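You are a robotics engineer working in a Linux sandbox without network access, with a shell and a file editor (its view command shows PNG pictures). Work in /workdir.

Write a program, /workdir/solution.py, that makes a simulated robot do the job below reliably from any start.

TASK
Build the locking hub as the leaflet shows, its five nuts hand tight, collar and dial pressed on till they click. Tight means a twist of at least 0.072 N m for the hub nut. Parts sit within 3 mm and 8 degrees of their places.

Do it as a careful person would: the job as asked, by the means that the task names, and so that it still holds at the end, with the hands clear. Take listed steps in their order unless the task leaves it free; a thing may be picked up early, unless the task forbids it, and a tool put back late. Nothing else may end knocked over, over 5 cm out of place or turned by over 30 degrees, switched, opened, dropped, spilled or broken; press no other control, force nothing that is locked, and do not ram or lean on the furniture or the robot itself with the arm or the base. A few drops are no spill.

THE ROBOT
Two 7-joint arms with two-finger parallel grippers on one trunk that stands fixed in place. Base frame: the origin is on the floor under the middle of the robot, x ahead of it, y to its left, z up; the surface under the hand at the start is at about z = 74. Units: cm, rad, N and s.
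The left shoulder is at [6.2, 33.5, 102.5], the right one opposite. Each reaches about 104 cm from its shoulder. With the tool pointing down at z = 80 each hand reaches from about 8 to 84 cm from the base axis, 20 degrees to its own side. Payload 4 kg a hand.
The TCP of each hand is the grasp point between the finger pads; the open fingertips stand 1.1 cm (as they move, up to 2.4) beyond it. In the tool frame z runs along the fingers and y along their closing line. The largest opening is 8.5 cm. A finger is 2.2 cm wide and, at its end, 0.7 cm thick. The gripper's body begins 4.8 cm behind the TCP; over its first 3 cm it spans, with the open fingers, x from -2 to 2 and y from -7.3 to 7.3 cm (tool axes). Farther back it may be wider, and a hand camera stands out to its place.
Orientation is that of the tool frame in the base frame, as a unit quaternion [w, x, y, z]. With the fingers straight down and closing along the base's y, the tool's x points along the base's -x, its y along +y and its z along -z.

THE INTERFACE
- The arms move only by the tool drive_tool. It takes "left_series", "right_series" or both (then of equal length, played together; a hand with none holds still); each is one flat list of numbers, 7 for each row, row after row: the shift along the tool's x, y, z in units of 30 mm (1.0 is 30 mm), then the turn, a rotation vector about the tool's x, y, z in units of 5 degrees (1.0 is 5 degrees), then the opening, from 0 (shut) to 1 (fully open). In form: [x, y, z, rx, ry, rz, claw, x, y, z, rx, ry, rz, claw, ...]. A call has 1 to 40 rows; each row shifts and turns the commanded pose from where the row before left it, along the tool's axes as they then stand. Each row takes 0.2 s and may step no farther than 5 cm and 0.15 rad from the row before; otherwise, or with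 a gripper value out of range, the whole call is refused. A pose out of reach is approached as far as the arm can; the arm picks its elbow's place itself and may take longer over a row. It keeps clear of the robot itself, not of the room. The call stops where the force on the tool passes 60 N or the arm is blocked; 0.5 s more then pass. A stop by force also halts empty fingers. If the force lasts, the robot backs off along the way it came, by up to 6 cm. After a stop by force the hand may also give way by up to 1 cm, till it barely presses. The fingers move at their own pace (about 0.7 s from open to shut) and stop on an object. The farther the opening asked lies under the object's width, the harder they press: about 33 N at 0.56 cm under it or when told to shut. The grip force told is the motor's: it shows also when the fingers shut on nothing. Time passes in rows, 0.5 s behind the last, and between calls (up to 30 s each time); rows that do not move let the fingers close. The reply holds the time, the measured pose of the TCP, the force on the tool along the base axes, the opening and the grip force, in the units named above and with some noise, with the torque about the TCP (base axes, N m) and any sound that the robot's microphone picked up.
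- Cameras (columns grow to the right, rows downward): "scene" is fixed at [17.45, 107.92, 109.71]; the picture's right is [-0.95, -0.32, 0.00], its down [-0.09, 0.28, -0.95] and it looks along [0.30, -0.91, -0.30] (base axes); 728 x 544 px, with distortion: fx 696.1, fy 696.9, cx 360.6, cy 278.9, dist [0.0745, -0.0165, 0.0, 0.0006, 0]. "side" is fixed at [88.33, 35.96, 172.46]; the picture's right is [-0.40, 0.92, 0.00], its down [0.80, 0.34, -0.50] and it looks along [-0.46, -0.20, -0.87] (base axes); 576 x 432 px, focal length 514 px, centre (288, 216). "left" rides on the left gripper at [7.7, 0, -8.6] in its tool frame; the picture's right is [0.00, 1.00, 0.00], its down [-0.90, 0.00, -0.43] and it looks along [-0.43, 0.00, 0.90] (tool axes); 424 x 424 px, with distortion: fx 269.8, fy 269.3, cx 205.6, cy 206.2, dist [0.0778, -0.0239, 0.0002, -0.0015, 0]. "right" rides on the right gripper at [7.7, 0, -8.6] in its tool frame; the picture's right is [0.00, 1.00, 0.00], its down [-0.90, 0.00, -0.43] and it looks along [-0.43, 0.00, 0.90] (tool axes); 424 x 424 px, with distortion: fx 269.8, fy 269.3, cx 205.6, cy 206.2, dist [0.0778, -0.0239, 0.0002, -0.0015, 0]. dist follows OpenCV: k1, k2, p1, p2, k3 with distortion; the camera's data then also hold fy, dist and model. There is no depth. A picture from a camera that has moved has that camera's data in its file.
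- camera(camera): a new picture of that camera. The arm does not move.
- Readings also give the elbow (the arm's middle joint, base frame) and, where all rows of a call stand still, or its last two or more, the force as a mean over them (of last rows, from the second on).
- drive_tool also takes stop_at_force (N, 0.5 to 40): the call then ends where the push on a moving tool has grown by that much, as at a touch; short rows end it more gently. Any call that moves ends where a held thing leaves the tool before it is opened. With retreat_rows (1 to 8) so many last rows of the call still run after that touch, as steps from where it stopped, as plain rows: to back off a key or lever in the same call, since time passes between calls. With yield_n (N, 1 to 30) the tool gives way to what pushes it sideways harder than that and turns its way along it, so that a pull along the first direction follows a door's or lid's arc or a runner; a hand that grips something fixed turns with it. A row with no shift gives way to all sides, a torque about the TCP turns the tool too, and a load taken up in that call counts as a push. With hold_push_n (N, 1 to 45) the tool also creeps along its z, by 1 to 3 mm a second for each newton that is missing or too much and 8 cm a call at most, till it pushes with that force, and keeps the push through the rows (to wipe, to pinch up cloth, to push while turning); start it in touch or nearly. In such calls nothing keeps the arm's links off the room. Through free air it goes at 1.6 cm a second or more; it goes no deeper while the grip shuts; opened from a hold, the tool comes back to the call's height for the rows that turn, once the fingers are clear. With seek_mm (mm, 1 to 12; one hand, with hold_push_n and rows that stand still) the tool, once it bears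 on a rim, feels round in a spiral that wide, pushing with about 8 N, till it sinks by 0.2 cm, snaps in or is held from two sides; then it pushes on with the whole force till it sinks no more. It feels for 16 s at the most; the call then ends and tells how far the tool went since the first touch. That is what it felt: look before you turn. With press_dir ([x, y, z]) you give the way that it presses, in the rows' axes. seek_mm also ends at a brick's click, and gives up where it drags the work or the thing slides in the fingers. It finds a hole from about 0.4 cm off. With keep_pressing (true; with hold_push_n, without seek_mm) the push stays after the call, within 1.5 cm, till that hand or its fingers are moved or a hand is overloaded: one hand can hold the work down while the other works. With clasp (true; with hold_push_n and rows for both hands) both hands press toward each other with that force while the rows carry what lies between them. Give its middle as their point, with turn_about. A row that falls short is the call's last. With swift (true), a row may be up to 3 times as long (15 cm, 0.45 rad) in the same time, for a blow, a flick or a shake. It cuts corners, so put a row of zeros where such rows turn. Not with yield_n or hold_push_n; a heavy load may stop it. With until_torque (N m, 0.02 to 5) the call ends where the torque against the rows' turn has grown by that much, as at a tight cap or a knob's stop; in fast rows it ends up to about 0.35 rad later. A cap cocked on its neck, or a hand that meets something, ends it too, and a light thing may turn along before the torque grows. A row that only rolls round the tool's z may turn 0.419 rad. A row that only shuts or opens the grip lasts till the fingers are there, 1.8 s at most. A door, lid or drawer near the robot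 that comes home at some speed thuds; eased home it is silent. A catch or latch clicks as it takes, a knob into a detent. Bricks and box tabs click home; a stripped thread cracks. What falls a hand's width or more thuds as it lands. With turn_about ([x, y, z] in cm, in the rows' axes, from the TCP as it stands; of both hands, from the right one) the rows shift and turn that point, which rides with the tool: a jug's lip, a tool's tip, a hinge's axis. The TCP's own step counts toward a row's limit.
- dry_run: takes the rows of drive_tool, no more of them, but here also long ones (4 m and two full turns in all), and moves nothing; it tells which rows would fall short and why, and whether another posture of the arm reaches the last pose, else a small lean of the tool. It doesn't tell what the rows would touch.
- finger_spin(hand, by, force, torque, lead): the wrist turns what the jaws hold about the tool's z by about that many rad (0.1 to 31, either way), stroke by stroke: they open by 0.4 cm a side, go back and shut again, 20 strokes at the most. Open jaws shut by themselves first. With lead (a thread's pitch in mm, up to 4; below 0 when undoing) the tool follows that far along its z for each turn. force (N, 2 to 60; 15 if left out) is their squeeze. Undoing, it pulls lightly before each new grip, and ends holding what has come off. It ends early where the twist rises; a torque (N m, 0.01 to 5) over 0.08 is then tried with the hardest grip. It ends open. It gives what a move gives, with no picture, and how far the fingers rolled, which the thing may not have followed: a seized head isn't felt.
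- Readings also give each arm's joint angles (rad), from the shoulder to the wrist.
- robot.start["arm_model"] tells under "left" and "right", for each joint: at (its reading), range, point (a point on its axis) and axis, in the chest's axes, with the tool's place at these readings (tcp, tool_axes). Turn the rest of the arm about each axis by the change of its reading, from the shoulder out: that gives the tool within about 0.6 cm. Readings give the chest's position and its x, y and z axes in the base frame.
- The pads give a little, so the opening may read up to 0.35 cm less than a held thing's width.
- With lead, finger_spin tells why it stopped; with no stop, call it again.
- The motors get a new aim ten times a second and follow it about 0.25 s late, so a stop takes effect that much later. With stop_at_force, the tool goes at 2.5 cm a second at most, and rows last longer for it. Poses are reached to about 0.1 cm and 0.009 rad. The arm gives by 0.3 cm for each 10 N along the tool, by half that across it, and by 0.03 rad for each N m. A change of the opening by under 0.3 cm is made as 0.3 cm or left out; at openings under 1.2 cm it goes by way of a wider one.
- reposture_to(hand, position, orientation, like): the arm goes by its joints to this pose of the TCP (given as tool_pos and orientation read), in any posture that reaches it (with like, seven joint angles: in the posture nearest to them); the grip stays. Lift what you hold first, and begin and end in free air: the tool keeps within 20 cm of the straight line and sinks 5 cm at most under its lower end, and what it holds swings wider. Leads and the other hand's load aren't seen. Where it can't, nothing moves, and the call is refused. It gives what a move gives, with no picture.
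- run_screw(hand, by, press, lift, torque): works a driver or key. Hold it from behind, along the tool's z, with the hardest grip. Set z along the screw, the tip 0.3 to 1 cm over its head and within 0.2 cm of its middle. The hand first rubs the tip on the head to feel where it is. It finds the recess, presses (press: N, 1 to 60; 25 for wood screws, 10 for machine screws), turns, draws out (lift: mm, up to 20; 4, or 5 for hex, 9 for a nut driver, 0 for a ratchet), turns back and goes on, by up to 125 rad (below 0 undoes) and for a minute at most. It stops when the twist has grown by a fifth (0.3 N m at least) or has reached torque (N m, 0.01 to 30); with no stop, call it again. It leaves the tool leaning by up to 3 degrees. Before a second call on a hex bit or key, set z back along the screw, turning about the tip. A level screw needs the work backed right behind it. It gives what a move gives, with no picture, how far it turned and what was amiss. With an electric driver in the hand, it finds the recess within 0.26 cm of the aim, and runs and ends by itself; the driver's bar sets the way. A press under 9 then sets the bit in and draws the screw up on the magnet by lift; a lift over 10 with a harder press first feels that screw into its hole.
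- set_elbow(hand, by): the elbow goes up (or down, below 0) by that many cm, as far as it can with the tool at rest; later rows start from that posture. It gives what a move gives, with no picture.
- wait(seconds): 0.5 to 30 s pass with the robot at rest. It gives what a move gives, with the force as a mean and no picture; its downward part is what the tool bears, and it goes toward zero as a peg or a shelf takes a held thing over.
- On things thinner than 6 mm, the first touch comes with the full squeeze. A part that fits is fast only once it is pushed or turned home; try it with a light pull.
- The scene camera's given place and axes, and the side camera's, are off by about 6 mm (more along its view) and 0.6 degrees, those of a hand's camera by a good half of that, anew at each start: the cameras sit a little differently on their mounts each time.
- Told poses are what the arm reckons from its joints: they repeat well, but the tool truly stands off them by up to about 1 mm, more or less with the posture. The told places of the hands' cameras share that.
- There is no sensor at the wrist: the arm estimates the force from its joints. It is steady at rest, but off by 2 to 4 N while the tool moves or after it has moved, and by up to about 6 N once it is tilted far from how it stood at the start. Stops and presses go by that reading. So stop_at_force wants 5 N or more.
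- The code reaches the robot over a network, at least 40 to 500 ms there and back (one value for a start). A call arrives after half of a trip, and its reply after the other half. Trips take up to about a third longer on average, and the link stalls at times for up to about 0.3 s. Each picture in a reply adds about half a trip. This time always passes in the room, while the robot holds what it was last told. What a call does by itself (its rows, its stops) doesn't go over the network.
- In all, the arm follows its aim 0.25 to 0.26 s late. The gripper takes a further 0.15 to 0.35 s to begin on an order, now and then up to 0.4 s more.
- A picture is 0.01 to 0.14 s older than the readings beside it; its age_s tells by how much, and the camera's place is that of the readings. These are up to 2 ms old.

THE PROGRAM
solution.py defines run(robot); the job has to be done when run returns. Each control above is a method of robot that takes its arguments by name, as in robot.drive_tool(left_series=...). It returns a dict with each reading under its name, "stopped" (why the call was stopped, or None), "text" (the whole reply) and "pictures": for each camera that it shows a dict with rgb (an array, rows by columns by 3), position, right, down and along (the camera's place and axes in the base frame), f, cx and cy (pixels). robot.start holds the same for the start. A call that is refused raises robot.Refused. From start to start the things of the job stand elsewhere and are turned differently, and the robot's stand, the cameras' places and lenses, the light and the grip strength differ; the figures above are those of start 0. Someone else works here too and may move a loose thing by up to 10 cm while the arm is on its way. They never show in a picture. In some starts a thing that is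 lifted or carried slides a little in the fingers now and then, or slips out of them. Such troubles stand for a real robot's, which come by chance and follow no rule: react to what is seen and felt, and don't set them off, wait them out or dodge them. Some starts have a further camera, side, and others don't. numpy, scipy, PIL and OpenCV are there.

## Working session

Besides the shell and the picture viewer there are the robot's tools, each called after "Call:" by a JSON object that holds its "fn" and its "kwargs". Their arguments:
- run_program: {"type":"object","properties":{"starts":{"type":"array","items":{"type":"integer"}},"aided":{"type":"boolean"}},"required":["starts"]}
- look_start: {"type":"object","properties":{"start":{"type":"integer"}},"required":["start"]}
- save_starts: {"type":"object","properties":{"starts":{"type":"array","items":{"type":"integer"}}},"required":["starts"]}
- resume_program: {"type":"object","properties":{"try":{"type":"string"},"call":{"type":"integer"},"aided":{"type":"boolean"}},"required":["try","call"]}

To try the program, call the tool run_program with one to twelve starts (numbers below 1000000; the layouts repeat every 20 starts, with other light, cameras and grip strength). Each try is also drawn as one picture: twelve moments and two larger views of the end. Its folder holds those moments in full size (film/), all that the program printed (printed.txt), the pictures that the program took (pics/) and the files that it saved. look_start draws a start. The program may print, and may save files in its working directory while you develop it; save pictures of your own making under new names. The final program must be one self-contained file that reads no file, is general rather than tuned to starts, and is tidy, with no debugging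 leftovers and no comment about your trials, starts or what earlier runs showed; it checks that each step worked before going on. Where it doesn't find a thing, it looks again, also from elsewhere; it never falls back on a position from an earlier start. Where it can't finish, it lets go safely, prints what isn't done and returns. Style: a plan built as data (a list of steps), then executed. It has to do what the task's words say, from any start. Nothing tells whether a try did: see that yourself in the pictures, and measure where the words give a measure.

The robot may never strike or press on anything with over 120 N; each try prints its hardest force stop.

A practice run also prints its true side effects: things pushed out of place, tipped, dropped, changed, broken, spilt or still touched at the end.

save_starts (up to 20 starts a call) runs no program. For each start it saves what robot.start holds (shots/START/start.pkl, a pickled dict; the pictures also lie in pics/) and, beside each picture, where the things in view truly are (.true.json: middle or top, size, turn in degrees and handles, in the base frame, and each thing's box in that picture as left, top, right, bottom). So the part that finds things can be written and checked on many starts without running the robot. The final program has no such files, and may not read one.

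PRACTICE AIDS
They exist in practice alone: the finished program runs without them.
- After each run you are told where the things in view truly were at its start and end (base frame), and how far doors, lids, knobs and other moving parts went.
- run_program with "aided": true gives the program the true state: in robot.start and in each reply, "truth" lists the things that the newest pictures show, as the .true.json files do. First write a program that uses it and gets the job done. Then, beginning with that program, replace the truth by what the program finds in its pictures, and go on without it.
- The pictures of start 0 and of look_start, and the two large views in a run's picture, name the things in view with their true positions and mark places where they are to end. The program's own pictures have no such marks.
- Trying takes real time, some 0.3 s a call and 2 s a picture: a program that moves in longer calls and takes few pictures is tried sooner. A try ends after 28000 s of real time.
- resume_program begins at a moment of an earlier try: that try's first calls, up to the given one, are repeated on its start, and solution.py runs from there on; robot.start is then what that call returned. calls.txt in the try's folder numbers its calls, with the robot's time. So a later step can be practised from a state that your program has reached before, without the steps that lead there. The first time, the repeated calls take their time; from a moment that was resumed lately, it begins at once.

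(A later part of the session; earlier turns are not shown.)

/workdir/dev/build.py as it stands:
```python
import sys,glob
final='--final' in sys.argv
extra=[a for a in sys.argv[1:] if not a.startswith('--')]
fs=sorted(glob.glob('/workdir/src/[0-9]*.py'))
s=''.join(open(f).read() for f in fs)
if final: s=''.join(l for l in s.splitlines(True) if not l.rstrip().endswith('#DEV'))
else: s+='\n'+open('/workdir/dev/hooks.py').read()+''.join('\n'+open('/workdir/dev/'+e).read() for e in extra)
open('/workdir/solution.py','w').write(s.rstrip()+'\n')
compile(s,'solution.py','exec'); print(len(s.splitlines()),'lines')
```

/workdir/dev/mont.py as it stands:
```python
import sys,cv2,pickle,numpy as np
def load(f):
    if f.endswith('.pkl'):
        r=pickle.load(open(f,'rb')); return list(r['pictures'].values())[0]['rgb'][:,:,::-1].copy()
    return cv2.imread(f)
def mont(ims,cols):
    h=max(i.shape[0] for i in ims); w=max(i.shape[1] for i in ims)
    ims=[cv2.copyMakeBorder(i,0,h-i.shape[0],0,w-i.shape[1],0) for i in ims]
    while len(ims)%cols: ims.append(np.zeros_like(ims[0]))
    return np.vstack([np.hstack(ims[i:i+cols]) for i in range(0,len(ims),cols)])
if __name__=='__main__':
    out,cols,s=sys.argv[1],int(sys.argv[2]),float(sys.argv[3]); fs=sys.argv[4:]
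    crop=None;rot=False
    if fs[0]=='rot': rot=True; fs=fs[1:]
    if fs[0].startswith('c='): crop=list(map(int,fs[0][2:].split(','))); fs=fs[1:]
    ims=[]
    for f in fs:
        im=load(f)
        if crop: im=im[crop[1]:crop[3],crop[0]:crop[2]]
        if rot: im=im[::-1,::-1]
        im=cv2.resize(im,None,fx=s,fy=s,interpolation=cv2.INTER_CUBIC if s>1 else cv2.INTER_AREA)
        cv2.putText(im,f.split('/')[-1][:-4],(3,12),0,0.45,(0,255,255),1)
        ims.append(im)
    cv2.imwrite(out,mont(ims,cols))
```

Call:
{"fn": "run_program", "kwargs": {"starts": [114,115,116,117,118,119,120,121,122,123,124,125]}}

```text
start 114: the program ran to its end; ended at 1619 s after 494 calls; force stops 0; side effects: none; picture: runs/031_start114/film.png
truly, at the start (base frame, cm): thrust washer middle [52.7, -19.7, 77.2], turned -67.0 degrees; drive gear middle [30.4, 17.6, 75.2], turned 103.0 degrees; clutch ring middle [34.7, 47.3, 74.7], turned -172.0 degrees; hub body middle [45.1, 25.4, 75.7], turned 168.0 degrees; hub cover middle [60.5, 56.1, 74.6], turned -112.0 degrees; stud spacer middle [43.5, -13.4, 77.2], turned -67.0 degrees; stud spacer middle [45.4, -18.0, 77.2], turned -67.0 degrees; stud spacer middle [47.4, -22.6, 77.2], turned -67.0 degrees; stud spacer middle [48.7, -9.8, 77.2], turned -67.0 degrees; stud spacer middle [50.4, -13.9, 77.2], turned -67.0 degrees; retaining collar middle [45.6, 39.2, 74.4], turned 20.0 degrees; hub nut middle [33.4, 10.0, 74.6], turned -54.0 degrees; hub nut middle [44.6, -34.5, 74.6], turned 122.0 degrees; hub nut middle [38.2, -30.1, 74.6], turned 147.0 degrees; hub nut middle [57.2, 10.6, 74.6], turned 29.0 degrees; hub nut middle [70.0, -24.5, 74.6], turned 23.0 degrees
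truly, at the end (base frame, cm): thrust washer middle [47.5, 11.0, 79.4], turned -58.0 degrees; drive gear middle [47.5, 11.0, 80.8], turned 118.0 degrees; clutch ring middle [47.5, 11.0, 81.3], turned 146.0 degrees; hub body middle [47.5, 11.0, 80.9], turned -162.0 degrees; hub cover middle [47.5, 11.0, 83.2], turned -162.0 degrees; stud spacer middle [51.9, 11.1, 84.0], turned -108.0 degrees; stud spacer middle [48.8, 6.9, 84.0], turned -107.0 degrees; stud spacer middle [44.0, 8.4, 84.0], turned -106.0 degrees; stud spacer middle [44.0, 13.6, 84.0], turned -107.0 degrees; stud spacer middle [48.9, 15.2, 84.0], turned -108.0 degrees; retaining collar middle [47.5, 11.0, 82.4], turned -1.0 degrees; hub nut middle [43.9, 13.6, 84.9], turned -29.0 degrees; hub nut middle [51.9, 11.0, 84.9], turned 125.0 degrees; hub nut middle [48.9, 6.8, 84.9], turned 125.0 degrees; hub nut middle [43.9, 8.4, 84.9], turned -32.0 degrees; hub nut middle [48.9, 15.2, 84.9], turned 6.0 degrees
The hub is built.

start 115: the program ran to its end; ended at 1443 s after 474 calls; force stops 0; side effects: none; picture: runs/031_start115/film.png
truly, at the start (base frame, cm): thrust washer middle [59.1, -21.7, 77.2], turned -99.0 degrees; drive gear middle [30.6, 13.9, 75.2], turned -64.0 degrees; clutch ring middle [32.3, 1.7, 74.7], turned -83.0 degrees; hub body middle [39.4, 29.9, 75.7], turned -104.0 degrees; hub cover middle [44.0, 53.2, 74.6], turned 165.0 degrees; stud spacer middle [54.6, -11.5, 77.2], turned -99.0 degrees; stud spacer middle [53.8, -16.5, 77.2], turned -99.0 degrees; stud spacer middle [53.1, -21.4, 77.2], turned -99.0 degrees; stud spacer middle [60.9, -11.3, 77.2], turned -99.0 degrees; stud spacer middle [60.2, -15.6, 77.2], turned -99.0 degrees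; retaining collar middle [62.2, 20.8, 74.4], turned 121.0 degrees; hub nut middle [40.2, -7.4, 74.6], turned 85.0 degrees; hub nut middle [58.6, 9.0, 74.6], turned -126.0 degrees; hub nut middle [35.4, -4.9, 74.6], turned 37.0 degrees; hub nut middle [46.0, -7.6, 74.6], turned -28.0 degrees; hub nut middle [26.7, -20.3, 74.6], turned 170.0 degrees
truly, at the end (base frame, cm): thrust washer middle [47.5, 6.0, 79.4], turned -121.0 degrees; drive gear middle [47.5, 6.0, 80.8], turned -37.0 degrees; clutch ring middle [47.5, 6.1, 81.3], turned -69.0 degrees; hub body middle [47.5, 6.0, 80.9], turned -90.0 degrees; hub cover middle [47.4, 6.0, 83.2], turned 126.0 degrees; stud spacer middle [43.9, 8.6, 84.0], turned -70.0 degrees; stud spacer middle [51.9, 6.1, 84.0], turned -87.0 degrees; stud spacer middle [48.8, 1.9, 84.0], turned -72.0 degrees; stud spacer middle [44.0, 3.5, 84.0], turned -88.0 degrees; stud spacer middle [48.8, 10.2, 84.0], turned -68.0 degrees; retaining collar middle [47.5, 6.0, 82.4], turned 114.0 degrees; hub nut middle [51.9, 6.0, 84.9], turned 66.0 degrees; hub nut middle [48.9, 10.2, 84.9], turned 17.0 degrees; hub nut middle [48.9, 1.8, 84.9], turned 7.0 degrees; hub nut middle [43.9, 8.6, 84.9], turned 66.0 degrees; hub nut middle [43.9, 3.4, 84.9], turned 137.0 degrees
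The hub is built.

start 116: the program ran to its end; ended at 1608 s after 482 calls; force stops 0; side effects: none; picture: runs/031_start116/film.png
truly, at the start (base frame, cm): thrust washer middle [66.0, -13.2, 77.2], turned -73.0 degrees; drive gear middle [39.3, 5.8, 75.2], turned -86.0 degrees; clutch ring middle [45.3, 29.8, 74.7], turned 35.0 degrees; hub body middle [60.5, 26.0, 75.7], turned 11.0 degrees; hub cover middle [42.0, 44.1, 74.6], turned -16.0 degrees; stud spacer middle [57.5, -6.0, 77.2], turned -73.0 degrees; stud spacer middle [59.0, -10.8, 77.2], turned -73.0 degrees; stud spacer middle [60.5, -15.6, 77.2], turned -73.0 degrees; stud spacer middle [63.1, -3.0, 77.2], turned -73.0 degrees; stud spacer middle [64.4, -7.2, 77.2], turned -73.0 degrees; retaining collar middle [40.7, 15.3, 74.4], turned 150.0 degrees; hub nut middle [41.1, -33.3, 74.6], turned 53.0 degrees; hub nut middle [40.8, -21.3, 74.6], turned 21.0 degrees; hub nut middle [50.7, -3.4, 74.6], turned 77.0 degrees; hub nut middle [36.9, 27.3, 74.6], turned -134.0 degrees; hub nut middle [32.0, 21.1, 74.6], turned 179.0 degrees
truly, at the end (base frame, cm): thrust washer middle [52.5, 11.0, 79.4], turned -28.0 degrees; drive gear middle [52.5, 11.0, 80.8], turned -59.0 degrees; clutch ring middle [52.5, 11.0, 81.3], turned 27.0 degrees; hub body middle [52.5, 11.1, 80.9], turned -18.0 degrees; hub cover middle [52.5, 11.0, 83.2], turned -18.0 degrees; stud spacer middle [49.0, 13.6, 84.0], turned -37.0 degrees; stud spacer middle [56.9, 11.1, 84.0], turned -20.0 degrees; stud spacer middle [49.0, 8.4, 84.0], turned -20.0 degrees; stud spacer middle [53.9, 15.2, 84.0], turned -39.0 degrees; stud spacer middle [53.8, 6.8, 84.0], turned -37.0 degrees; retaining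 collar middle [52.5, 11.0, 82.4], turned 27.0 degrees; hub nut middle [48.9, 13.6, 84.9], turned 63.0 degrees; hub nut middle [53.9, 6.8, 84.9], turned 5.0 degrees; hub nut middle [53.9, 15.2, 84.9], turned -175.0 degrees; hub nut middle [56.9, 11.0, 84.9], turned 158.0 degrees; hub nut middle [48.9, 8.4, 84.9], turned 111.0 degrees
The hub is built.

start 117: the program ran to its end; ended at 1673 s after 565 calls; force stops 0; side effects: none; picture: runs/031_start117/film.png
truly, at the start (base frame, cm): thrust washer middle [48.5, -16.7, 77.2], turned -91.0 degrees; drive gear middle [43.0, 45.7, 75.2], turned 132.0 degrees; clutch ring middle [33.5, 17.7, 74.7], turned -15.0 degrees; hub body middle [51.7, 25.7, 75.7], turned -13.0 degrees; hub cover middle [63.0, 45.5, 74.6], turned -169.0 degrees; stud spacer middle [42.7, -7.2, 77.2], turned -91.0 degrees; stud spacer middle [42.6, -12.2, 77.2], turned -91.0 degrees; stud spacer middle [42.5, -17.2, 77.2], turned -91.0 degrees; stud spacer middle [49.0, -6.1, 77.2], turned -91.0 degrees; stud spacer middle [48.9, -10.5, 77.2], turned -91.0 degrees; retaining collar middle [31.3, 42.9, 74.4], turned -173.0 degrees; hub nut middle [33.8, 4.5, 74.6], turned -150.0 degrees; hub nut middle [31.6, -16.6, 74.6], turned -132.0 degrees; hub nut middle [28.3, -0.9, 74.6], turned 32.0 degrees; hub nut middle [33.5, -0.4, 74.6], turned 168.0 degrees; hub nut middle [37.8, -23.7, 74.6], turned -162.0 degrees
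truly, at the end (base frame, cm): thrust washer middle [47.5, 6.0, 79.4], turned -55.0 degrees; drive gear middle [47.5, 6.0, 80.8], turned 105.0 degrees; clutch ring middle [47.5, 5.9, 81.3], turned 11.0 degrees; hub body middle [47.5, 6.0, 80.9], turned -18.0 degrees; hub cover middle [47.5, 6.1, 83.2], turned -162.0 degrees; stud spacer middle [43.9, 3.5, 84.0], turned -107.0 degrees; stud spacer middle [51.8, 6.0, 84.0], turned -55.0 degrees; stud spacer middle [48.8, 1.9, 84.0], turned -71.0 degrees; stud spacer middle [48.8, 10.2, 84.0], turned -35.0 degrees; stud spacer middle [43.9, 8.6, 84.0], turned -37.0 degrees; retaining collar middle [47.5, 6.0, 82.4], turned 145.0 degrees; hub nut middle [48.9, 1.8, 84.9], turned 138.0 degrees; hub nut middle [51.9, 6.0, 84.9], turned -173.0 degrees; hub nut middle [43.9, 8.6, 84.9], turned 20.0 degrees; hub nut middle [48.9, 10.2, 84.9], turned 77.0 degrees; hub nut middle [43.9, 3.4, 84.9], turned -174.0 degrees
nut onto stud 3, hand tight: the hub nut has left the fingers
nut onto stud 5, hand tight: the hub nut has left the fingers
The hub is built.

start 118: the program ran to its end; ended at 1555 s after 491 calls; force stops 0; side effects: none; picture: runs/031_start118/film.png
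truly, at the start (base frame, cm): thrust washer middle [66.6, -12.0, 77.2], turned -89.0 degrees; drive gear middle [37.2, 0.1, 75.2], turned 171.0 degrees; clutch ring middle [39.7, 26.6, 74.7], turned -167.0 degrees; hub body middle [58.7, 32.7, 75.7], turned 26.0 degrees; hub cover middle [43.4, 49.3, 74.6], turned 117.0 degrees; stud spacer middle [60.4, -2.7, 77.2], turned -89.0 degrees; stud spacer middle [60.5, -7.7, 77.2], turned -89.0 degrees; stud spacer middle [60.6, -12.7, 77.2], turned -89.0 degrees; stud spacer middle [66.6, -1.4, 77.2], turned -89.0 degrees; stud spacer middle [66.7, -5.8, 77.2], turned -89.0 degrees; retaining collar middle [39.8, 36.4, 74.4], turned 99.0 degrees; hub nut middle [62.1, 10.2, 74.6], turned 179.0 degrees; hub nut middle [56.9, -22.8, 74.6], turned -93.0 degrees; hub nut middle [44.8, -5.6, 74.6], turned 130.0 degrees; hub nut middle [33.0, -7.3, 74.6], turned -25.0 degrees; hub nut middle [34.2, -24.3, 74.6], turned 44.0 degrees
truly, at the end (base frame, cm): thrust washer middle [52.5, 11.0, 79.4], turned -121.0 degrees; drive gear middle [52.5, 11.0, 80.8], turned 133.0 degrees; clutch ring middle [52.5, 11.0, 81.3], turned -175.0 degrees; hub body middle [52.5, 11.1, 80.9], turned -18.0 degrees; hub cover middle [52.5, 11.1, 83.2], turned 54.0 degrees; stud spacer middle [49.0, 13.6, 84.0], turned 14.0 degrees; stud spacer middle [53.8, 15.3, 84.0], turned -120.0 degrees; stud spacer middle [57.0, 11.0, 84.0], turned -2.0 degrees; stud spacer middle [49.0, 8.4, 84.0], turned -119.0 degrees; stud spacer middle [53.9, 6.9, 84.0], turned -108.0 degrees; retaining collar middle [52.5, 11.0, 82.4], turned 80.0 degrees; hub nut middle [48.9, 8.4, 84.9], turned 93.0 degrees; hub nut middle [53.9, 6.8, 84.9], turned -113.0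 degrees; hub nut middle [56.9, 11.0, 84.9], turned 127.0 degrees; hub nut middle [48.9, 13.6, 84.9], turned -54.0 degrees; hub nut middle [53.9, 15.2, 84.9], turned 7.0 degrees
The hub is built.

start 119: the program ran to its end; ended at 2055 s after 627 calls; force stops 0; side effects: none; picture: runs/031_start119/film.png
truly, at the start (base frame, cm): thrust washer middle [40.9, -28.2, 77.2], turned -126.0 degrees; drive gear middle [35.3, 16.1, 75.2], turned -55.0 degrees; clutch ring middle [31.0, 33.7, 74.7], turned -60.0 degrees; hub body middle [49.4, 15.1, 75.7], turned -13.0 degrees; hub cover middle [46.5, 31.7, 74.6], turned -31.0 degrees; stud spacer middle [41.5, -17.1, 77.2], turned -126.0 degrees; stud spacer middle [38.6, -21.1, 77.2], turned -126.0 degrees; stud spacer middle [35.7, -25.2, 77.2], turned -126.0 degrees; stud spacer middle [47.3, -19.7, 77.2], turned -126.0 degrees; stud spacer middle [44.7, -23.3, 77.2], turned -126.0 degrees; retaining collar middle [30.2, 24.8, 74.4], turned -9.0 degrees; hub nut middle [27.1, -14.4, 74.6], turned -32.0 degrees; hub nut middle [30.4, 6.9, 74.6], turned -89.0 degrees; hub nut middle [55.5, -6.2, 74.6], turned -144.0 degrees; hub nut middle [23.3, -32.5, 74.6], turned -36.0 degrees; hub nut middle [34.7, -44.2, 74.6], turned 107.0 degrees
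truly, at the end (base frame, cm): thrust washer middle [42.5, 1.0, 79.4], turned -116.0 degrees; drive gear middle [42.5, 1.0, 80.8], turned -28.0 degrees; clutch ring middle [42.5, 1.0, 81.3], turned -75.0 degrees; hub body middle [42.5, 1.1, 80.9], turned -18.0 degrees; hub cover middle [42.5, 1.0, 83.2], turned -18.0 degrees; stud spacer middle [39.0, -1.5, 84.0], turned -86.0 degrees; stud spacer middle [43.9, 5.2, 84.0], turned -104.0 degrees; stud spacer middle [38.9, 3.6, 84.0], turned -120.0 degrees; stud spacer middle [46.8, 1.0, 84.0], turned -72.0 degrees; stud spacer middle [43.9, -3.1, 84.0], turned -87.0 degrees; retaining collar middle [42.5, 1.0, 82.4], turned -4.0 degrees; hub nut middle [46.9, 1.0, 84.9], turned -54.0 degrees; hub nut middle [43.9, 5.2, 84.9], turned -176.0 degrees; hub nut middle [38.9, 3.6, 84.9], turned -116.0 degrees; hub nut middle [38.9, -1.6, 84.9], turned -44.0 degrees; hub nut middle [43.9, -3.2, 84.9], turned -173.0 degrees
drive gear onto the shaft: the drive gear is not where it was seen
nut onto stud 1, hand tight: the hub nut has slid in the fingers
dial into the cover, till it clicks: the hub dial does not slide down
The hub is built.

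start 120: the program ran to its end; ended at 1801 s after 533 calls; force stops 0; side effects: none; picture: runs/031_start120/film.png
truly, at the start (base frame, cm): thrust washer middle [55.1, -16.9, 77.2], turned -63.0 degrees; drive gear middle [60.9, 12.1, 75.2], turned -173.0 degrees; clutch ring middle [34.4, 37.8, 74.7], turned 159.0 degrees; hub body middle [55.7, 35.8, 75.7], turned 162.0 degrees; hub cover middle [39.7, 52.8, 74.6], turned 25.0 degrees; stud spacer middle [45.6, -11.2, 77.2], turned -63.0 degrees; stud spacer middle [47.8, -15.6, 77.2], turned -63.0 degrees; stud spacer middle [50.1, -20.1, 77.2], turned -63.0 degrees; stud spacer middle [50.6, -7.3, 77.2], turned -63.0 degrees; stud spacer middle [52.5, -11.2, 77.2], turned -63.0 degrees; retaining collar middle [40.3, 23.1, 74.4], turned -145.0 degrees; hub nut middle [38.3, -2.9, 74.6], turned 174.0 degrees; hub nut middle [26.9, -15.3, 74.6], turned 177.0 degrees; hub nut middle [62.5, -8.1, 74.6], turned 95.0 degrees; hub nut middle [38.0, 16.8, 74.6], turned -98.0 degrees; hub nut middle [51.8, -29.3, 74.6], turned 157.0 degrees
truly, at the end (base frame, cm): thrust washer middle [47.5, 11.0, 79.4], turned -55.0 degrees; drive gear middle [47.5, 11.0, 80.8], turned 168.0 degrees; clutch ring middle [47.4, 11.0, 81.3], turned 140.0 degrees; hub body middle [47.4, 11.0, 80.9], turned 126.0 degrees; hub cover middle [47.5, 11.1, 83.2], turned -18.0 degrees; stud spacer middle [51.8, 11.0, 84.0], turned -71.0 degrees; stud spacer middle [44.0, 8.5, 84.0], turned -71.0 degrees; stud spacer middle [48.9, 6.8, 84.0], turned -71.0 degrees; stud spacer middle [44.0, 13.6, 84.0], turned -71.0 degrees; stud spacer middle [48.8, 15.2, 84.0], turned -72.0 degrees; retaining collar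 middle [47.5, 11.0, 82.4], turned -154.0 degrees; hub nut middle [51.9, 11.0, 84.9], turned 112.0 degrees; hub nut middle [43.9, 13.6, 84.9], turned 127.0 degrees; hub nut middle [48.9, 15.2, 84.9], turned 127.0 degrees; hub nut middle [43.9, 8.4, 84.9], turned 33.0 degrees; hub nut middle [48.9, 6.8, 84.9], turned -172.0 degrees
nut onto stud 4, hand tight: the hub nut has slid in the fingers
The hub is built.

start 121: the program ran to its end; ended at 1559 s after 491 calls; force stops 0; side effects: none; picture: runs/031_start121/film.png
truly, at the start (base frame, cm): thrust washer middle [57.8, -17.0, 77.2], turned -94.0 degrees; drive gear middle [27.5, 23.0, 75.2], turned -72.0 degrees; clutch ring middle [38.8, 28.3, 74.7], turned 21.0 degrees; hub body middle [55.9, 25.9, 75.7], turned 109.0 degrees; hub cover middle [42.8, 50.3, 74.6], turned 135.0 degrees; stud spacer middle [52.5, -7.2, 77.2], turned -94.0 degrees; stud spacer middle [52.1, -12.2, 77.2], turned -94.0 degrees; stud spacer middle [51.8, -17.2, 77.2], turned -94.0 degrees; stud spacer middle [58.7, -6.5, 77.2], turned -94.0 degrees; stud spacer middle [58.4, -10.8, 77.2], turned -94.0 degrees; retaining collar middle [33.5, 38.3, 74.4], turned 12.0 degrees; hub nut middle [57.6, 5.3, 74.6], turned -32.0 degrees; hub nut middle [49.1, 1.3, 74.6], turned -38.0 degrees; hub nut middle [37.6, -6.0, 74.6], turned 163.0 degrees; hub nut middle [30.4, 5.7, 74.6], turned 41.0 degrees; hub nut middle [44.3, -2.6, 74.6], turned 28.0 degrees
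truly, at the end (base frame, cm): thrust washer middle [47.5, 11.0, 79.4], turned -42.0 degrees; drive gear middle [47.5, 11.0, 80.8], turned -132.0 degrees; clutch ring middle [47.5, 11.0, 81.3], turned 14.0 degrees; hub body middle [47.6, 11.1, 80.9], turned 54.0 degrees; hub cover middle [47.4, 11.1, 83.2], turned 126.0 degrees; stud spacer middle [51.9, 11.1, 84.0], turned -38.0 degrees; stud spacer middle [48.8, 15.2, 84.0], turned -35.0 degrees; stud spacer middle [48.9, 6.9, 84.0], turned -37.0 degrees; stud spacer middle [43.9, 8.4, 84.0], turned -54.0 degrees; stud spacer middle [43.9, 13.6, 84.0], turned -34.0 degrees; retaining collar middle [47.5, 11.0, 82.4], turned -18.0 degrees; hub nut middle [48.9, 15.2, 84.9], turned -148.0 degrees; hub nut middle [43.9, 8.4, 84.9], turned -30.0 degrees; hub nut middle [43.9, 13.6, 84.9], turned 123.0 degrees; hub nut middle [48.9, 6.8, 84.9], turned 90.0 degrees; hub nut middle [51.9, 11.0, 84.9], turned 126.0 degrees
The hub is built.

start 122: the program ran to its end; ended at 1515 s after 473 calls; force stops 0; side effects: none; picture: runs/031_start122/film.png
truly, at the start (base frame, cm): thrust washer middle [54.4, -15.8, 77.2], turned -105.0 degrees; drive gear middle [27.9, 34.5, 75.2], turned -53.0 degrees; clutch ring middle [50.6, 32.0, 74.7], turned 109.0 degrees; hub body middle [27.9, 17.9, 75.7], turned 71.0 degrees; hub cover middle [47.3, 45.2, 74.6], turned 154.0 degrees; stud spacer middle [51.1, -5.2, 77.2], turned -105.0 degrees; stud spacer middle [49.8, -10.0, 77.2], turned -105.0 degrees; stud spacer middle [48.5, -14.8, 77.2], turned -105.0 degrees; stud spacer middle [57.4, -5.7, 77.2], turned -105.0 degrees; stud spacer middle [56.2, -9.9, 77.2], turned -105.0 degrees;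 retaining collar middle [35.3, 43.8, 74.4], turned -32.0 degrees; hub nut middle [31.3, -10.0, 74.6], turned -153.0 degrees; hub nut middle [43.6, -30.7, 74.6], turned 170.0 degrees; hub nut middle [24.9, 7.3, 74.6], turned 102.0 degrees; hub nut middle [27.6, -11.4, 74.6], turned 149.0 degrees; hub nut middle [46.0, -25.7, 74.6], turned 147.0 degrees
truly, at the end (base frame, cm): thrust washer middle [42.5, 11.1, 79.4], turned -121.0 degrees; drive gear middle [42.5, 11.0, 80.8], turned -113.0 degrees; clutch ring middle [42.5, 10.9, 81.3], turned 101.0 degrees; hub body middle [42.5, 11.1, 80.9], turned 54.0 degrees; hub cover middle [42.5, 11.0, 83.2], turned 126.0 degrees; stud spacer middle [38.9, 13.6, 84.0], turned -139.0 degrees; stud spacer middle [46.9, 11.0, 84.0], turned -113.0 degrees; stud spacer middle [43.8, 6.8, 84.0], turned -138.0 degrees; stud spacer middle [43.8, 15.2, 84.0], turned -108.0 degrees; stud spacer middle [38.9, 8.4, 84.0], turned -119.0 degrees; retaining collar middle [42.5, 11.0, 82.4], turned -63.0 degrees; hub nut middle [43.9, 15.2, 84.9], turned -174.0 degrees; hub nut middle [38.9, 13.6, 84.9], turned -175.0 degrees; hub nut middle [38.9, 8.4, 84.9], turned 151.0 degrees; hub nut middle [43.9, 6.8, 84.9], turned 66.0 degrees; hub nut middle [46.9, 11.0, 84.9], turned 124.0 degrees
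The hub is built.

start 123: the program ran to its end; ended at 1538 s after 501 calls; force stops 0; side effects: none; picture: runs/031_start123/film.png
truly, at the start (base frame, cm): thrust washer middle [55.2, -33.1, 77.2], turned -104.0 degrees; drive gear middle [38.8, -19.0, 75.2], turned 94.0 degrees; clutch ring middle [29.1, -4.8, 74.7], turned 96.0 degrees; hub body middle [53.0, 11.4, 75.7], turned -72.0 degrees; hub cover middle [51.1, 30.9, 74.6], turned -163.0 degrees; stud spacer middle [51.7, -22.5, 77.2], turned -104.0 degrees; stud spacer middle [50.5, -27.3, 77.2], turned -104.0 degrees; stud spacer middle [49.2, -32.1, 77.2], turned -104.0 degrees; stud spacer middle [58.0, -22.8, 77.2], turned -104.0 degrees; stud spacer middle [56.9, -27.1, 77.2], turned -104.0 degrees; retaining collar middle [34.5, 27.2, 74.4], turned -68.0 degrees; hub nut middle [34.3, 8.6, 74.6], turned 111.0 degrees; hub nut middle [29.0, 14.7, 74.6], turned 119.0 degrees; hub nut middle [32.2, -27.1, 74.6], turned 178.0 degrees; hub nut middle [41.0, 9.7, 74.6], turned 174.0 degrees; hub nut middle [56.9, -2.0, 74.6], turned -134.0 degrees
truly, at the end (base frame, cm): thrust washer middle [47.5, -4.0, 79.4], turned -58.0 degrees; drive gear middle [47.5, -3.9, 80.8], turned 91.0 degrees; clutch ring middle [47.4, -3.9, 81.3], turned 59.0 degrees; hub body middle [47.5, -4.0, 80.9], turned -90.0 degrees; hub cover middle [47.5, -4.0, 83.2], turned -162.0 degrees; stud spacer middle [51.9, -4.0, 84.0], turned -73.0 degrees; stud spacer middle [43.9, -6.6, 84.0], turned -71.0 degrees; stud spacer middle [43.9, -1.4, 84.0], turned -108.0 degrees; stud spacer middle [48.8, 0.2, 84.0], turned -71.0 degrees; stud spacer middle [48.8, -8.1, 84.0], turned -87.0 degrees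; retaining collar middle [47.5, -4.0, 82.4], turned -77.0 degrees; hub nut middle [48.9, -8.2, 84.9], turned 77.0 degrees; hub nut middle [43.9, -1.4, 84.9], turned 74.0 degrees; hub nut middle [51.9, -4.0, 84.9], turned -175.0 degrees; hub nut middle [48.9, 0.2, 84.9], turned 135.0 degrees; hub nut middle [43.9, -6.6, 84.9], turned 135.0 degrees
The hub is built.

start 124: the program ran to its end; ended at 1888 s after 618 calls; force stops 0; side effects: none; picture: runs/031_start124/film.png
truly, at the start (base frame, cm): thrust washer middle [65.9, -16.0, 77.2], turned -87.0 degrees; drive gear middle [43.0, 26.2, 75.2], turned -121.0 degrees; clutch ring middle [46.7, 38.4, 74.7], turned -30.0 degrees; hub body middle [60.2, 30.3, 75.7], turned -80.0 degrees; hub cover middle [65.3, 50.0, 74.6], turned 48.0 degrees; stud spacer middle [59.5, -6.9, 77.2], turned -87.0 degrees; stud spacer middle [59.7, -11.9, 77.2], turned -87.0 degrees; stud spacer middle [59.9, -16.9, 77.2], turned -87.0 degrees; stud spacer middle [65.6, -5.4, 77.2], turned -87.0 degrees; stud spacer middle [65.8, -9.8, 77.2], turned -87.0 degrees; retaining collar middle [41.6, 13.6, 74.4], turned -153.0 degrees; hub nut middle [58.8, 21.5, 74.6], turned -22.0 degrees; hub nut middle [52.8, -27.7, 74.6], turned -70.0 degrees; hub nut middle [64.9, 1.2, 74.6], turned 47.0 degrees; hub nut middle [68.3, 4.7, 74.6], turned 87.0 degrees; hub nut middle [61.0, -23.5, 74.6], turned -76.0 degrees
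truly, at the end (base frame, cm): thrust washer middle [57.5, 11.0, 79.4], turned -53.0 degrees; drive gear middle [57.5, 11.0, 80.8], turned -129.0 degrees; clutch ring middle [57.5, 11.0, 81.3], turned -61.0 degrees; hub body middle [57.5, 11.1, 80.9], turned -90.0 degrees; hub cover middle [57.5, 11.0, 83.2], turned -18.0 degrees; stud spacer middle [58.9, 6.9, 84.0], turned -138.0 degrees; stud spacer middle [61.9, 11.0, 84.0], turned -105.0 degrees; stud spacer middle [58.8, 15.2, 84.0], turned -119.0 degrees; stud spacer middle [53.9, 8.4, 84.0], turned -104.0 degrees; stud spacer middle [53.9, 13.6, 84.0], turned -108.0 degrees; retaining collar middle [57.5, 11.0, 82.4], turned -139.0 degrees; hub nut middle [53.9, 8.4, 84.9], turned -31.0 degrees; hub nut middle [53.9, 13.6, 84.9], turned -55.0 degrees; hub nut middle [58.9, 15.2, 84.9], turned 6.0 degrees; hub nut middle [58.9, 6.8, 84.9], turned -29.0 degrees; hub nut middle [61.9, 11.0, 84.9], turned -52.0 degrees
clutch ring onto the gear: the clutch ring is not where it was seen
hub cover over the studs: the hub cover is not seen on its seat
The hub is built.

start 125: the program ran to its end; ended at 1571 s after 532 calls; force stops 0; side effects: none; picture: runs/031_start125/film.png
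truly, at the start (base frame, cm): thrust washer middle [53.9, -21.3, 77.2], turned -96.0 degrees; drive gear middle [60.0, 4.4, 75.2], turned -116.0 degrees; clutch ring middle [38.9, 50.3, 74.7], turned 155.0 degrees; hub body middle [47.5, 23.8, 75.7], turned -68.0 degrees; hub cover middle [54.4, 44.2, 74.6], turned -108.0 degrees; stud spacer middle [49.0, -11.3, 77.2], turned -96.0 degrees; stud spacer middle [48.4, -16.2, 77.2], turned -96.0 degrees; stud spacer middle [47.9, -21.2, 77.2], turned -96.0 degrees; stud spacer middle [55.3, -10.7, 77.2], turned -96.0 degrees; stud spacer middle [54.8, -15.1, 77.2], turned -96.0 degrees; retaining collar middle [63.1, 29.1, 74.4], turned 9.0 degrees; hub nut middle [31.7, 3.8, 74.6], turned 127.0 degrees; hub nut middle [31.7, -1.8, 74.6], turned -82.0 degrees; hub nut middle [74.8, -22.9, 74.6], turned 173.0 degrees; hub nut middle [62.7, -19.1, 74.6], turned 23.0 degrees; hub nut middle [43.9, -4.6, 74.6], turned 109.0 degrees
truly, at the end (base frame, cm): thrust washer middle [47.5, 6.0, 79.4], turned -20.0 degrees; drive gear middle [47.5, 6.0, 80.8], turned 177.0 degrees; clutch ring middle [47.5, 6.0, 81.3], turned 112.0 degrees; hub body middle [47.5, 6.0, 80.9], turned -90.0 degrees; hub cover middle [47.5, 6.0, 83.2], turned -162.0 degrees; stud spacer middle [51.9, 6.1, 84.0], turned -72.0 degrees; stud spacer middle [43.9, 8.6, 84.0], turned -81.0 degrees; stud spacer middle [48.8, 1.9, 84.0], turned -121.0 degrees; stud spacer middle [43.9, 3.5, 84.0], turned -74.0 degrees; stud spacer middle [48.8, 10.2, 84.0], turned -71.0 degrees; retaining collar middle [47.5, 6.0, 82.4], turned 26.0 degrees; hub nut middle [48.9, 1.8, 84.9], turned 82.0 degrees; hub nut middle [43.9, 8.6, 84.9], turned -111.0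 degrees; hub nut middle [48.9, 10.2, 84.9], turned -170.0 degrees; hub nut middle [51.9, 6.0, 84.9], turned 7.0 degrees; hub nut middle [43.9, 3.4, 84.9], turned 19.0 degrees
hub body over the studs: the hub body is not where it was seen
nut onto stud 2, hand tight: the right hand fell short
The hub is built.
```

```bash
cd /workdir && python - <<'E'
import glob,cv2,sys
sys.path.insert(0,'dev')
from mont import mont
ims=[]
for d in sorted(glob.glob('runs/031_*')):
    f=sorted(glob.glob(d+'/pics/*.png'),key=lambda f:int(f.split('/')[-1].split('_')[0]))[-1]
    im=cv2.imread(f)[30:330,62:362].copy(); cv2.putText(im,d[-3:]+' '+f.split('/')[-1][:-4],(3,14),0,0.5,(0,255,255),1); ims.append(im)
cv2.imwrite('dev/b.png',mont(ims,4))
E
```

```text
(no output)
```

View /workdir/dev/b.png

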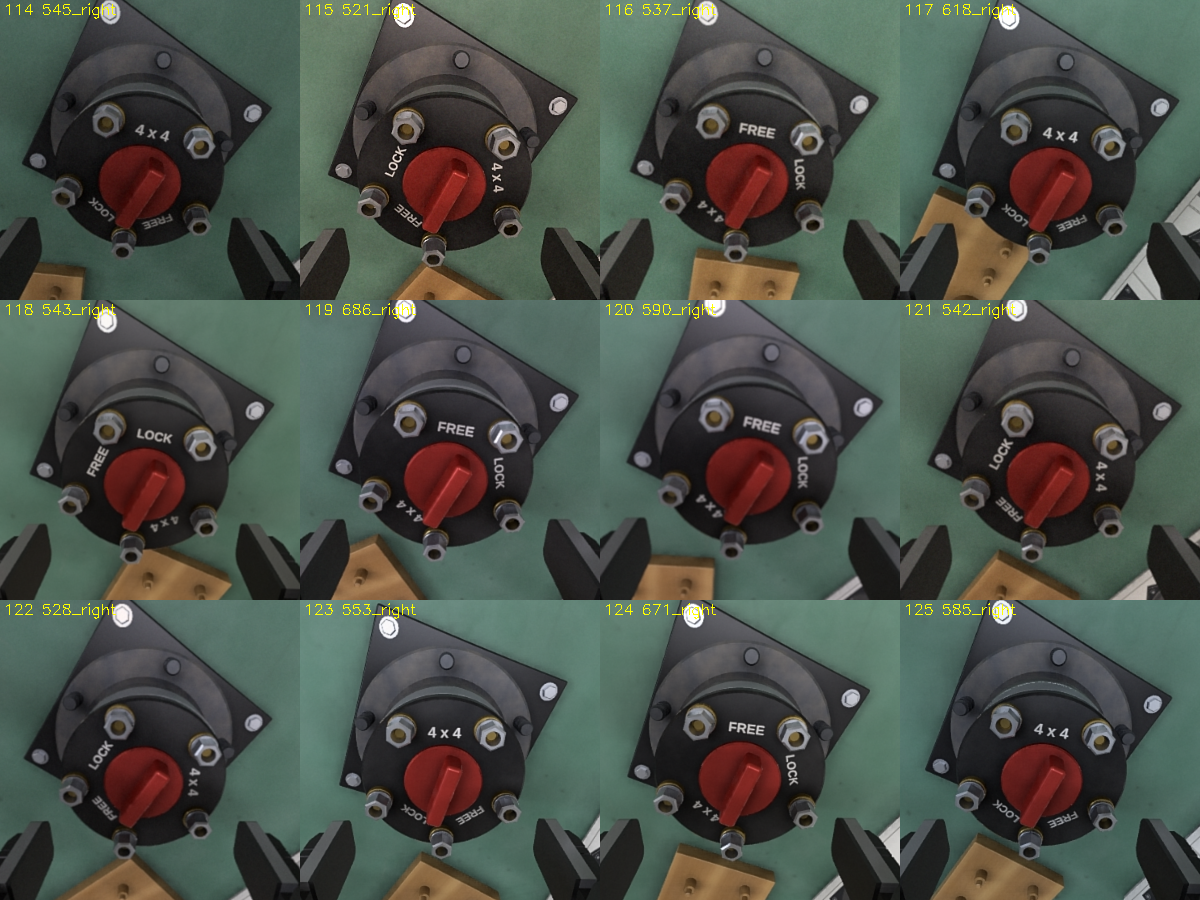

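```bash
cd /workdir && ls runs/031_start119/pics/*.png | sed 's/.*\///' | sort -n | tail -34 | tr '\n' ' '; echo; python dev/mont.py dev/b.png 7 0.5 $(ls runs/031_start119/pics/*.png | sort -t/ -k4 -n | tail -28)
```

```text
550_left.png 554_left.png 558_left.png 561_left.png 563_left.png 576_left.png 579_right.png 582_right.png 594_right.png 596_right.png 598_right.png 600_right.png 602_right.png 606_right.png 610_right.png 613_right.png 615_right.png 636_right.png 638_right.png 640_right.png 643_left.png 645_left.png 647_left.png 650_right.png 652_right.png 654_right.png 656_right.png 658_right.png 662_right.png 666_right.png 669_right.png 671_right.png 678_right.png 686_right.png 
```

View /workdir/dev/b.png

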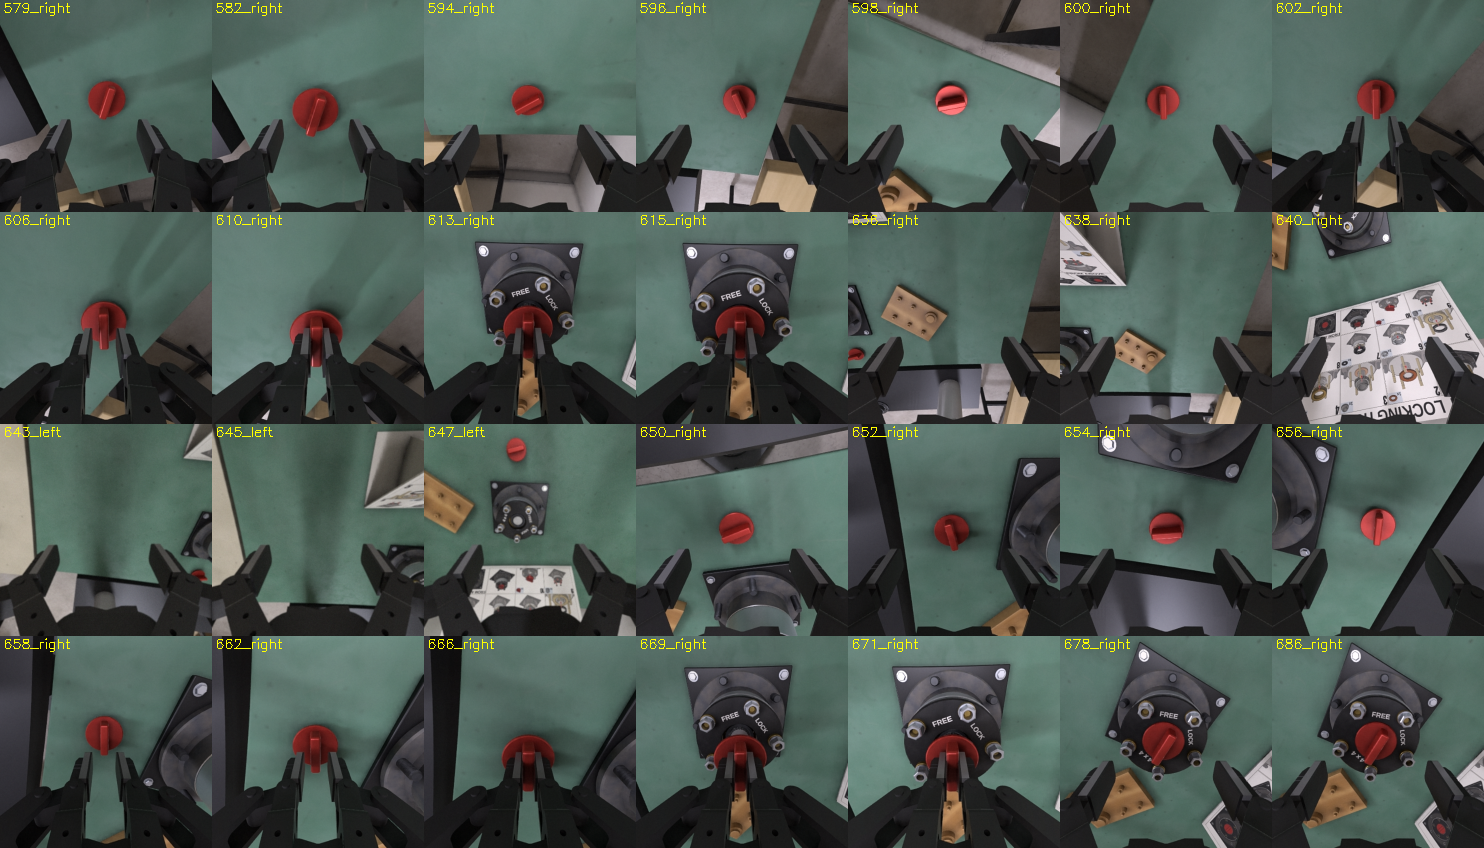

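```bash
cd /workdir && python dev/mont.py dev/b.png 8 0.45 $(ls runs/031_start124/pics/*_{left,right}.png | sort -t/ -k4 -n | sed -n '64,103p')
```

```text
(no output)
```

View /workdir/dev/b.png

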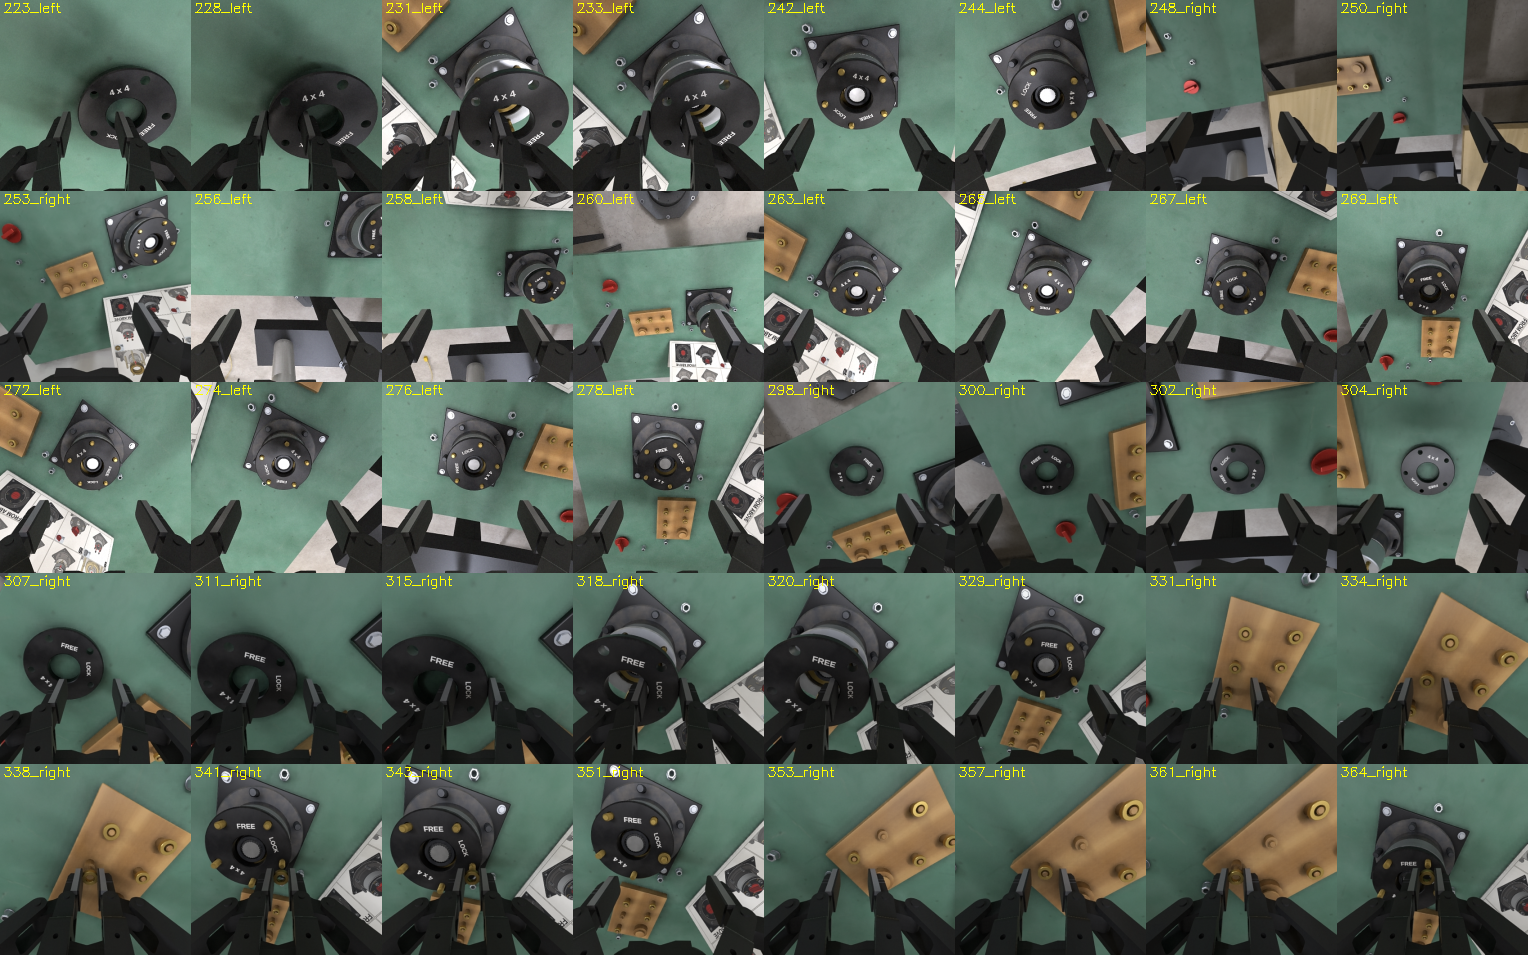

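```bash
cd /workdir && python dev/build.py
```

```text
1767 lines
```

Call:
{"fn": "run_program", "kwargs": {"starts": [125], "aided": true}}

```text
start 125: the program ran to its end; ended at 1467 s after 490 calls; force stops 0; side effects: none; picture: runs/032_start125/film.png
truly, at the start (base frame, cm): thrust washer middle [53.9, -21.3, 77.2], turned -96.0 degrees; drive gear middle [60.0, 4.4, 75.2], turned -116.0 degrees; clutch ring middle [38.9, 50.3, 74.7], turned 155.0 degrees; hub body middle [47.5, 23.8, 75.7], turned -68.0 degrees; hub cover middle [54.4, 44.2, 74.6], turned -108.0 degrees; stud spacer middle [49.0, -11.3, 77.2], turned -96.0 degrees; stud spacer middle [48.4, -16.2, 77.2], turned -96.0 degrees; stud spacer middle [47.9, -21.2, 77.2], turned -96.0 degrees; stud spacer middle [55.3, -10.7, 77.2], turned -96.0 degrees; stud spacer middle [54.8, -15.1, 77.2], turned -96.0 degrees; retaining collar middle [63.1, 29.1, 74.4], turned 9.0 degrees; hub nut middle [31.7, 3.8, 74.6], turned 127.0 degrees; hub nut middle [31.7, -1.8, 74.6], turned -82.0 degrees; hub nut middle [74.8, -22.9, 74.6], turned 173.0 degrees; hub nut middle [62.7, -19.1, 74.6], turned 23.0 degrees; hub nut middle [43.9, -4.6, 74.6], turned 109.0 degrees
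truly, at the end (base frame, cm): thrust washer middle [47.5, 6.0, 79.4], turned -59.0 degrees; drive gear middle [47.5, 6.0, 80.8], turned 177.0 degrees; clutch ring middle [47.6, 6.0, 81.3], turned 112.0 degrees; hub body middle [47.5, 6.0, 80.9], turned -90.0 degrees; hub cover middle [47.5, 6.0, 83.2], turned -162.0 degrees; stud spacer middle [43.9, 3.5, 84.0], turned -108.0 degrees; stud spacer middle [51.9, 6.0, 84.0], turned -106.0 degrees; stud spacer middle [48.9, 1.9, 84.0], turned -141.0 degrees; stud spacer middle [48.8, 10.2, 84.0], turned -108.0 degrees; stud spacer middle [43.9, 8.6, 84.0], turned -108.0 degrees; retaining collar middle [47.5, 6.0, 82.4], turned 34.0 degrees; hub nut middle [48.9, 10.2, 84.9], turned 80.0 degrees; hub nut middle [43.9, 8.6, 84.9], turned -110.0 degrees; hub nut middle [48.9, 1.8, 84.9], turned -169.0 degrees; hub nut middle [51.9, 6.0, 84.9], turned 6.0 degrees; hub nut middle [43.9, 3.4, 84.9], turned 19.0 degrees
hub body over the studs: the hub body is not where it was seen
The hub is built.
```

```bash
cd /workdir && cp dev/final_a.py solution.py && grep "out of reach" runs/032*/motion.txt | sed -e 's/ q \[[^]]*\]//' | cut -c1-250 | head; grep "grasp" runs/032*/motion.txt | tail -6 | cut -c1-120; ls runs/031_start125/pics/*_{left,right}.png | sort -t/ -k4 -n | sed 's/.*\///; s/.png//' | tail -46 | tr '\n' ' '; python dev/mont.py dev/b.png 8 0.42 $(ls runs/031_start125/pics/*_{left,right}.png | sort -t/ -k4 -n | tail -40 | head -24)
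```

```text
# [96] grasp right [ 62.782 -19.155  76.803  -0.      0.     -1.16 ] 0.0 False 1.3 
# [102] grasp right [31.689 -1.842 76.803 -0.     0.    -0.812] 0.0 False 1.3 
# [108] grasp right [ 74.769 -22.897  76.801  -0.      0.     -1.736] 0.0 False 1.3 
# [114] grasp left [31.693  3.703 76.803 -0.     0.     0.69 ] 0.0 False 1.3 
# [120] grasp left [43.91  -4.656 76.802 -0.     0.     1.385] 0.0 False 1.3 
# [126] grasp right [ 48.358 -34.241  77.606  -0.      0.     -3.429] 0.0 False 0.9 
380_right 394_right 396_right 400_right 404_right 407_right 410_right 423_right 426_left 430_left 434_left 437_left 439_left 453_left 456_right 460_right 464_right 476_right 479_right 481_right 484_left 486_left 488_left 491_right 493_right 495_right 497_right 499_right 503_right 508_right 511_right 513_right 526_right 529_left 533_left 537_left 540_left 542_left 555_left 558_right 561_right 565_right 568_right 570_right 577_right 585_right 
```

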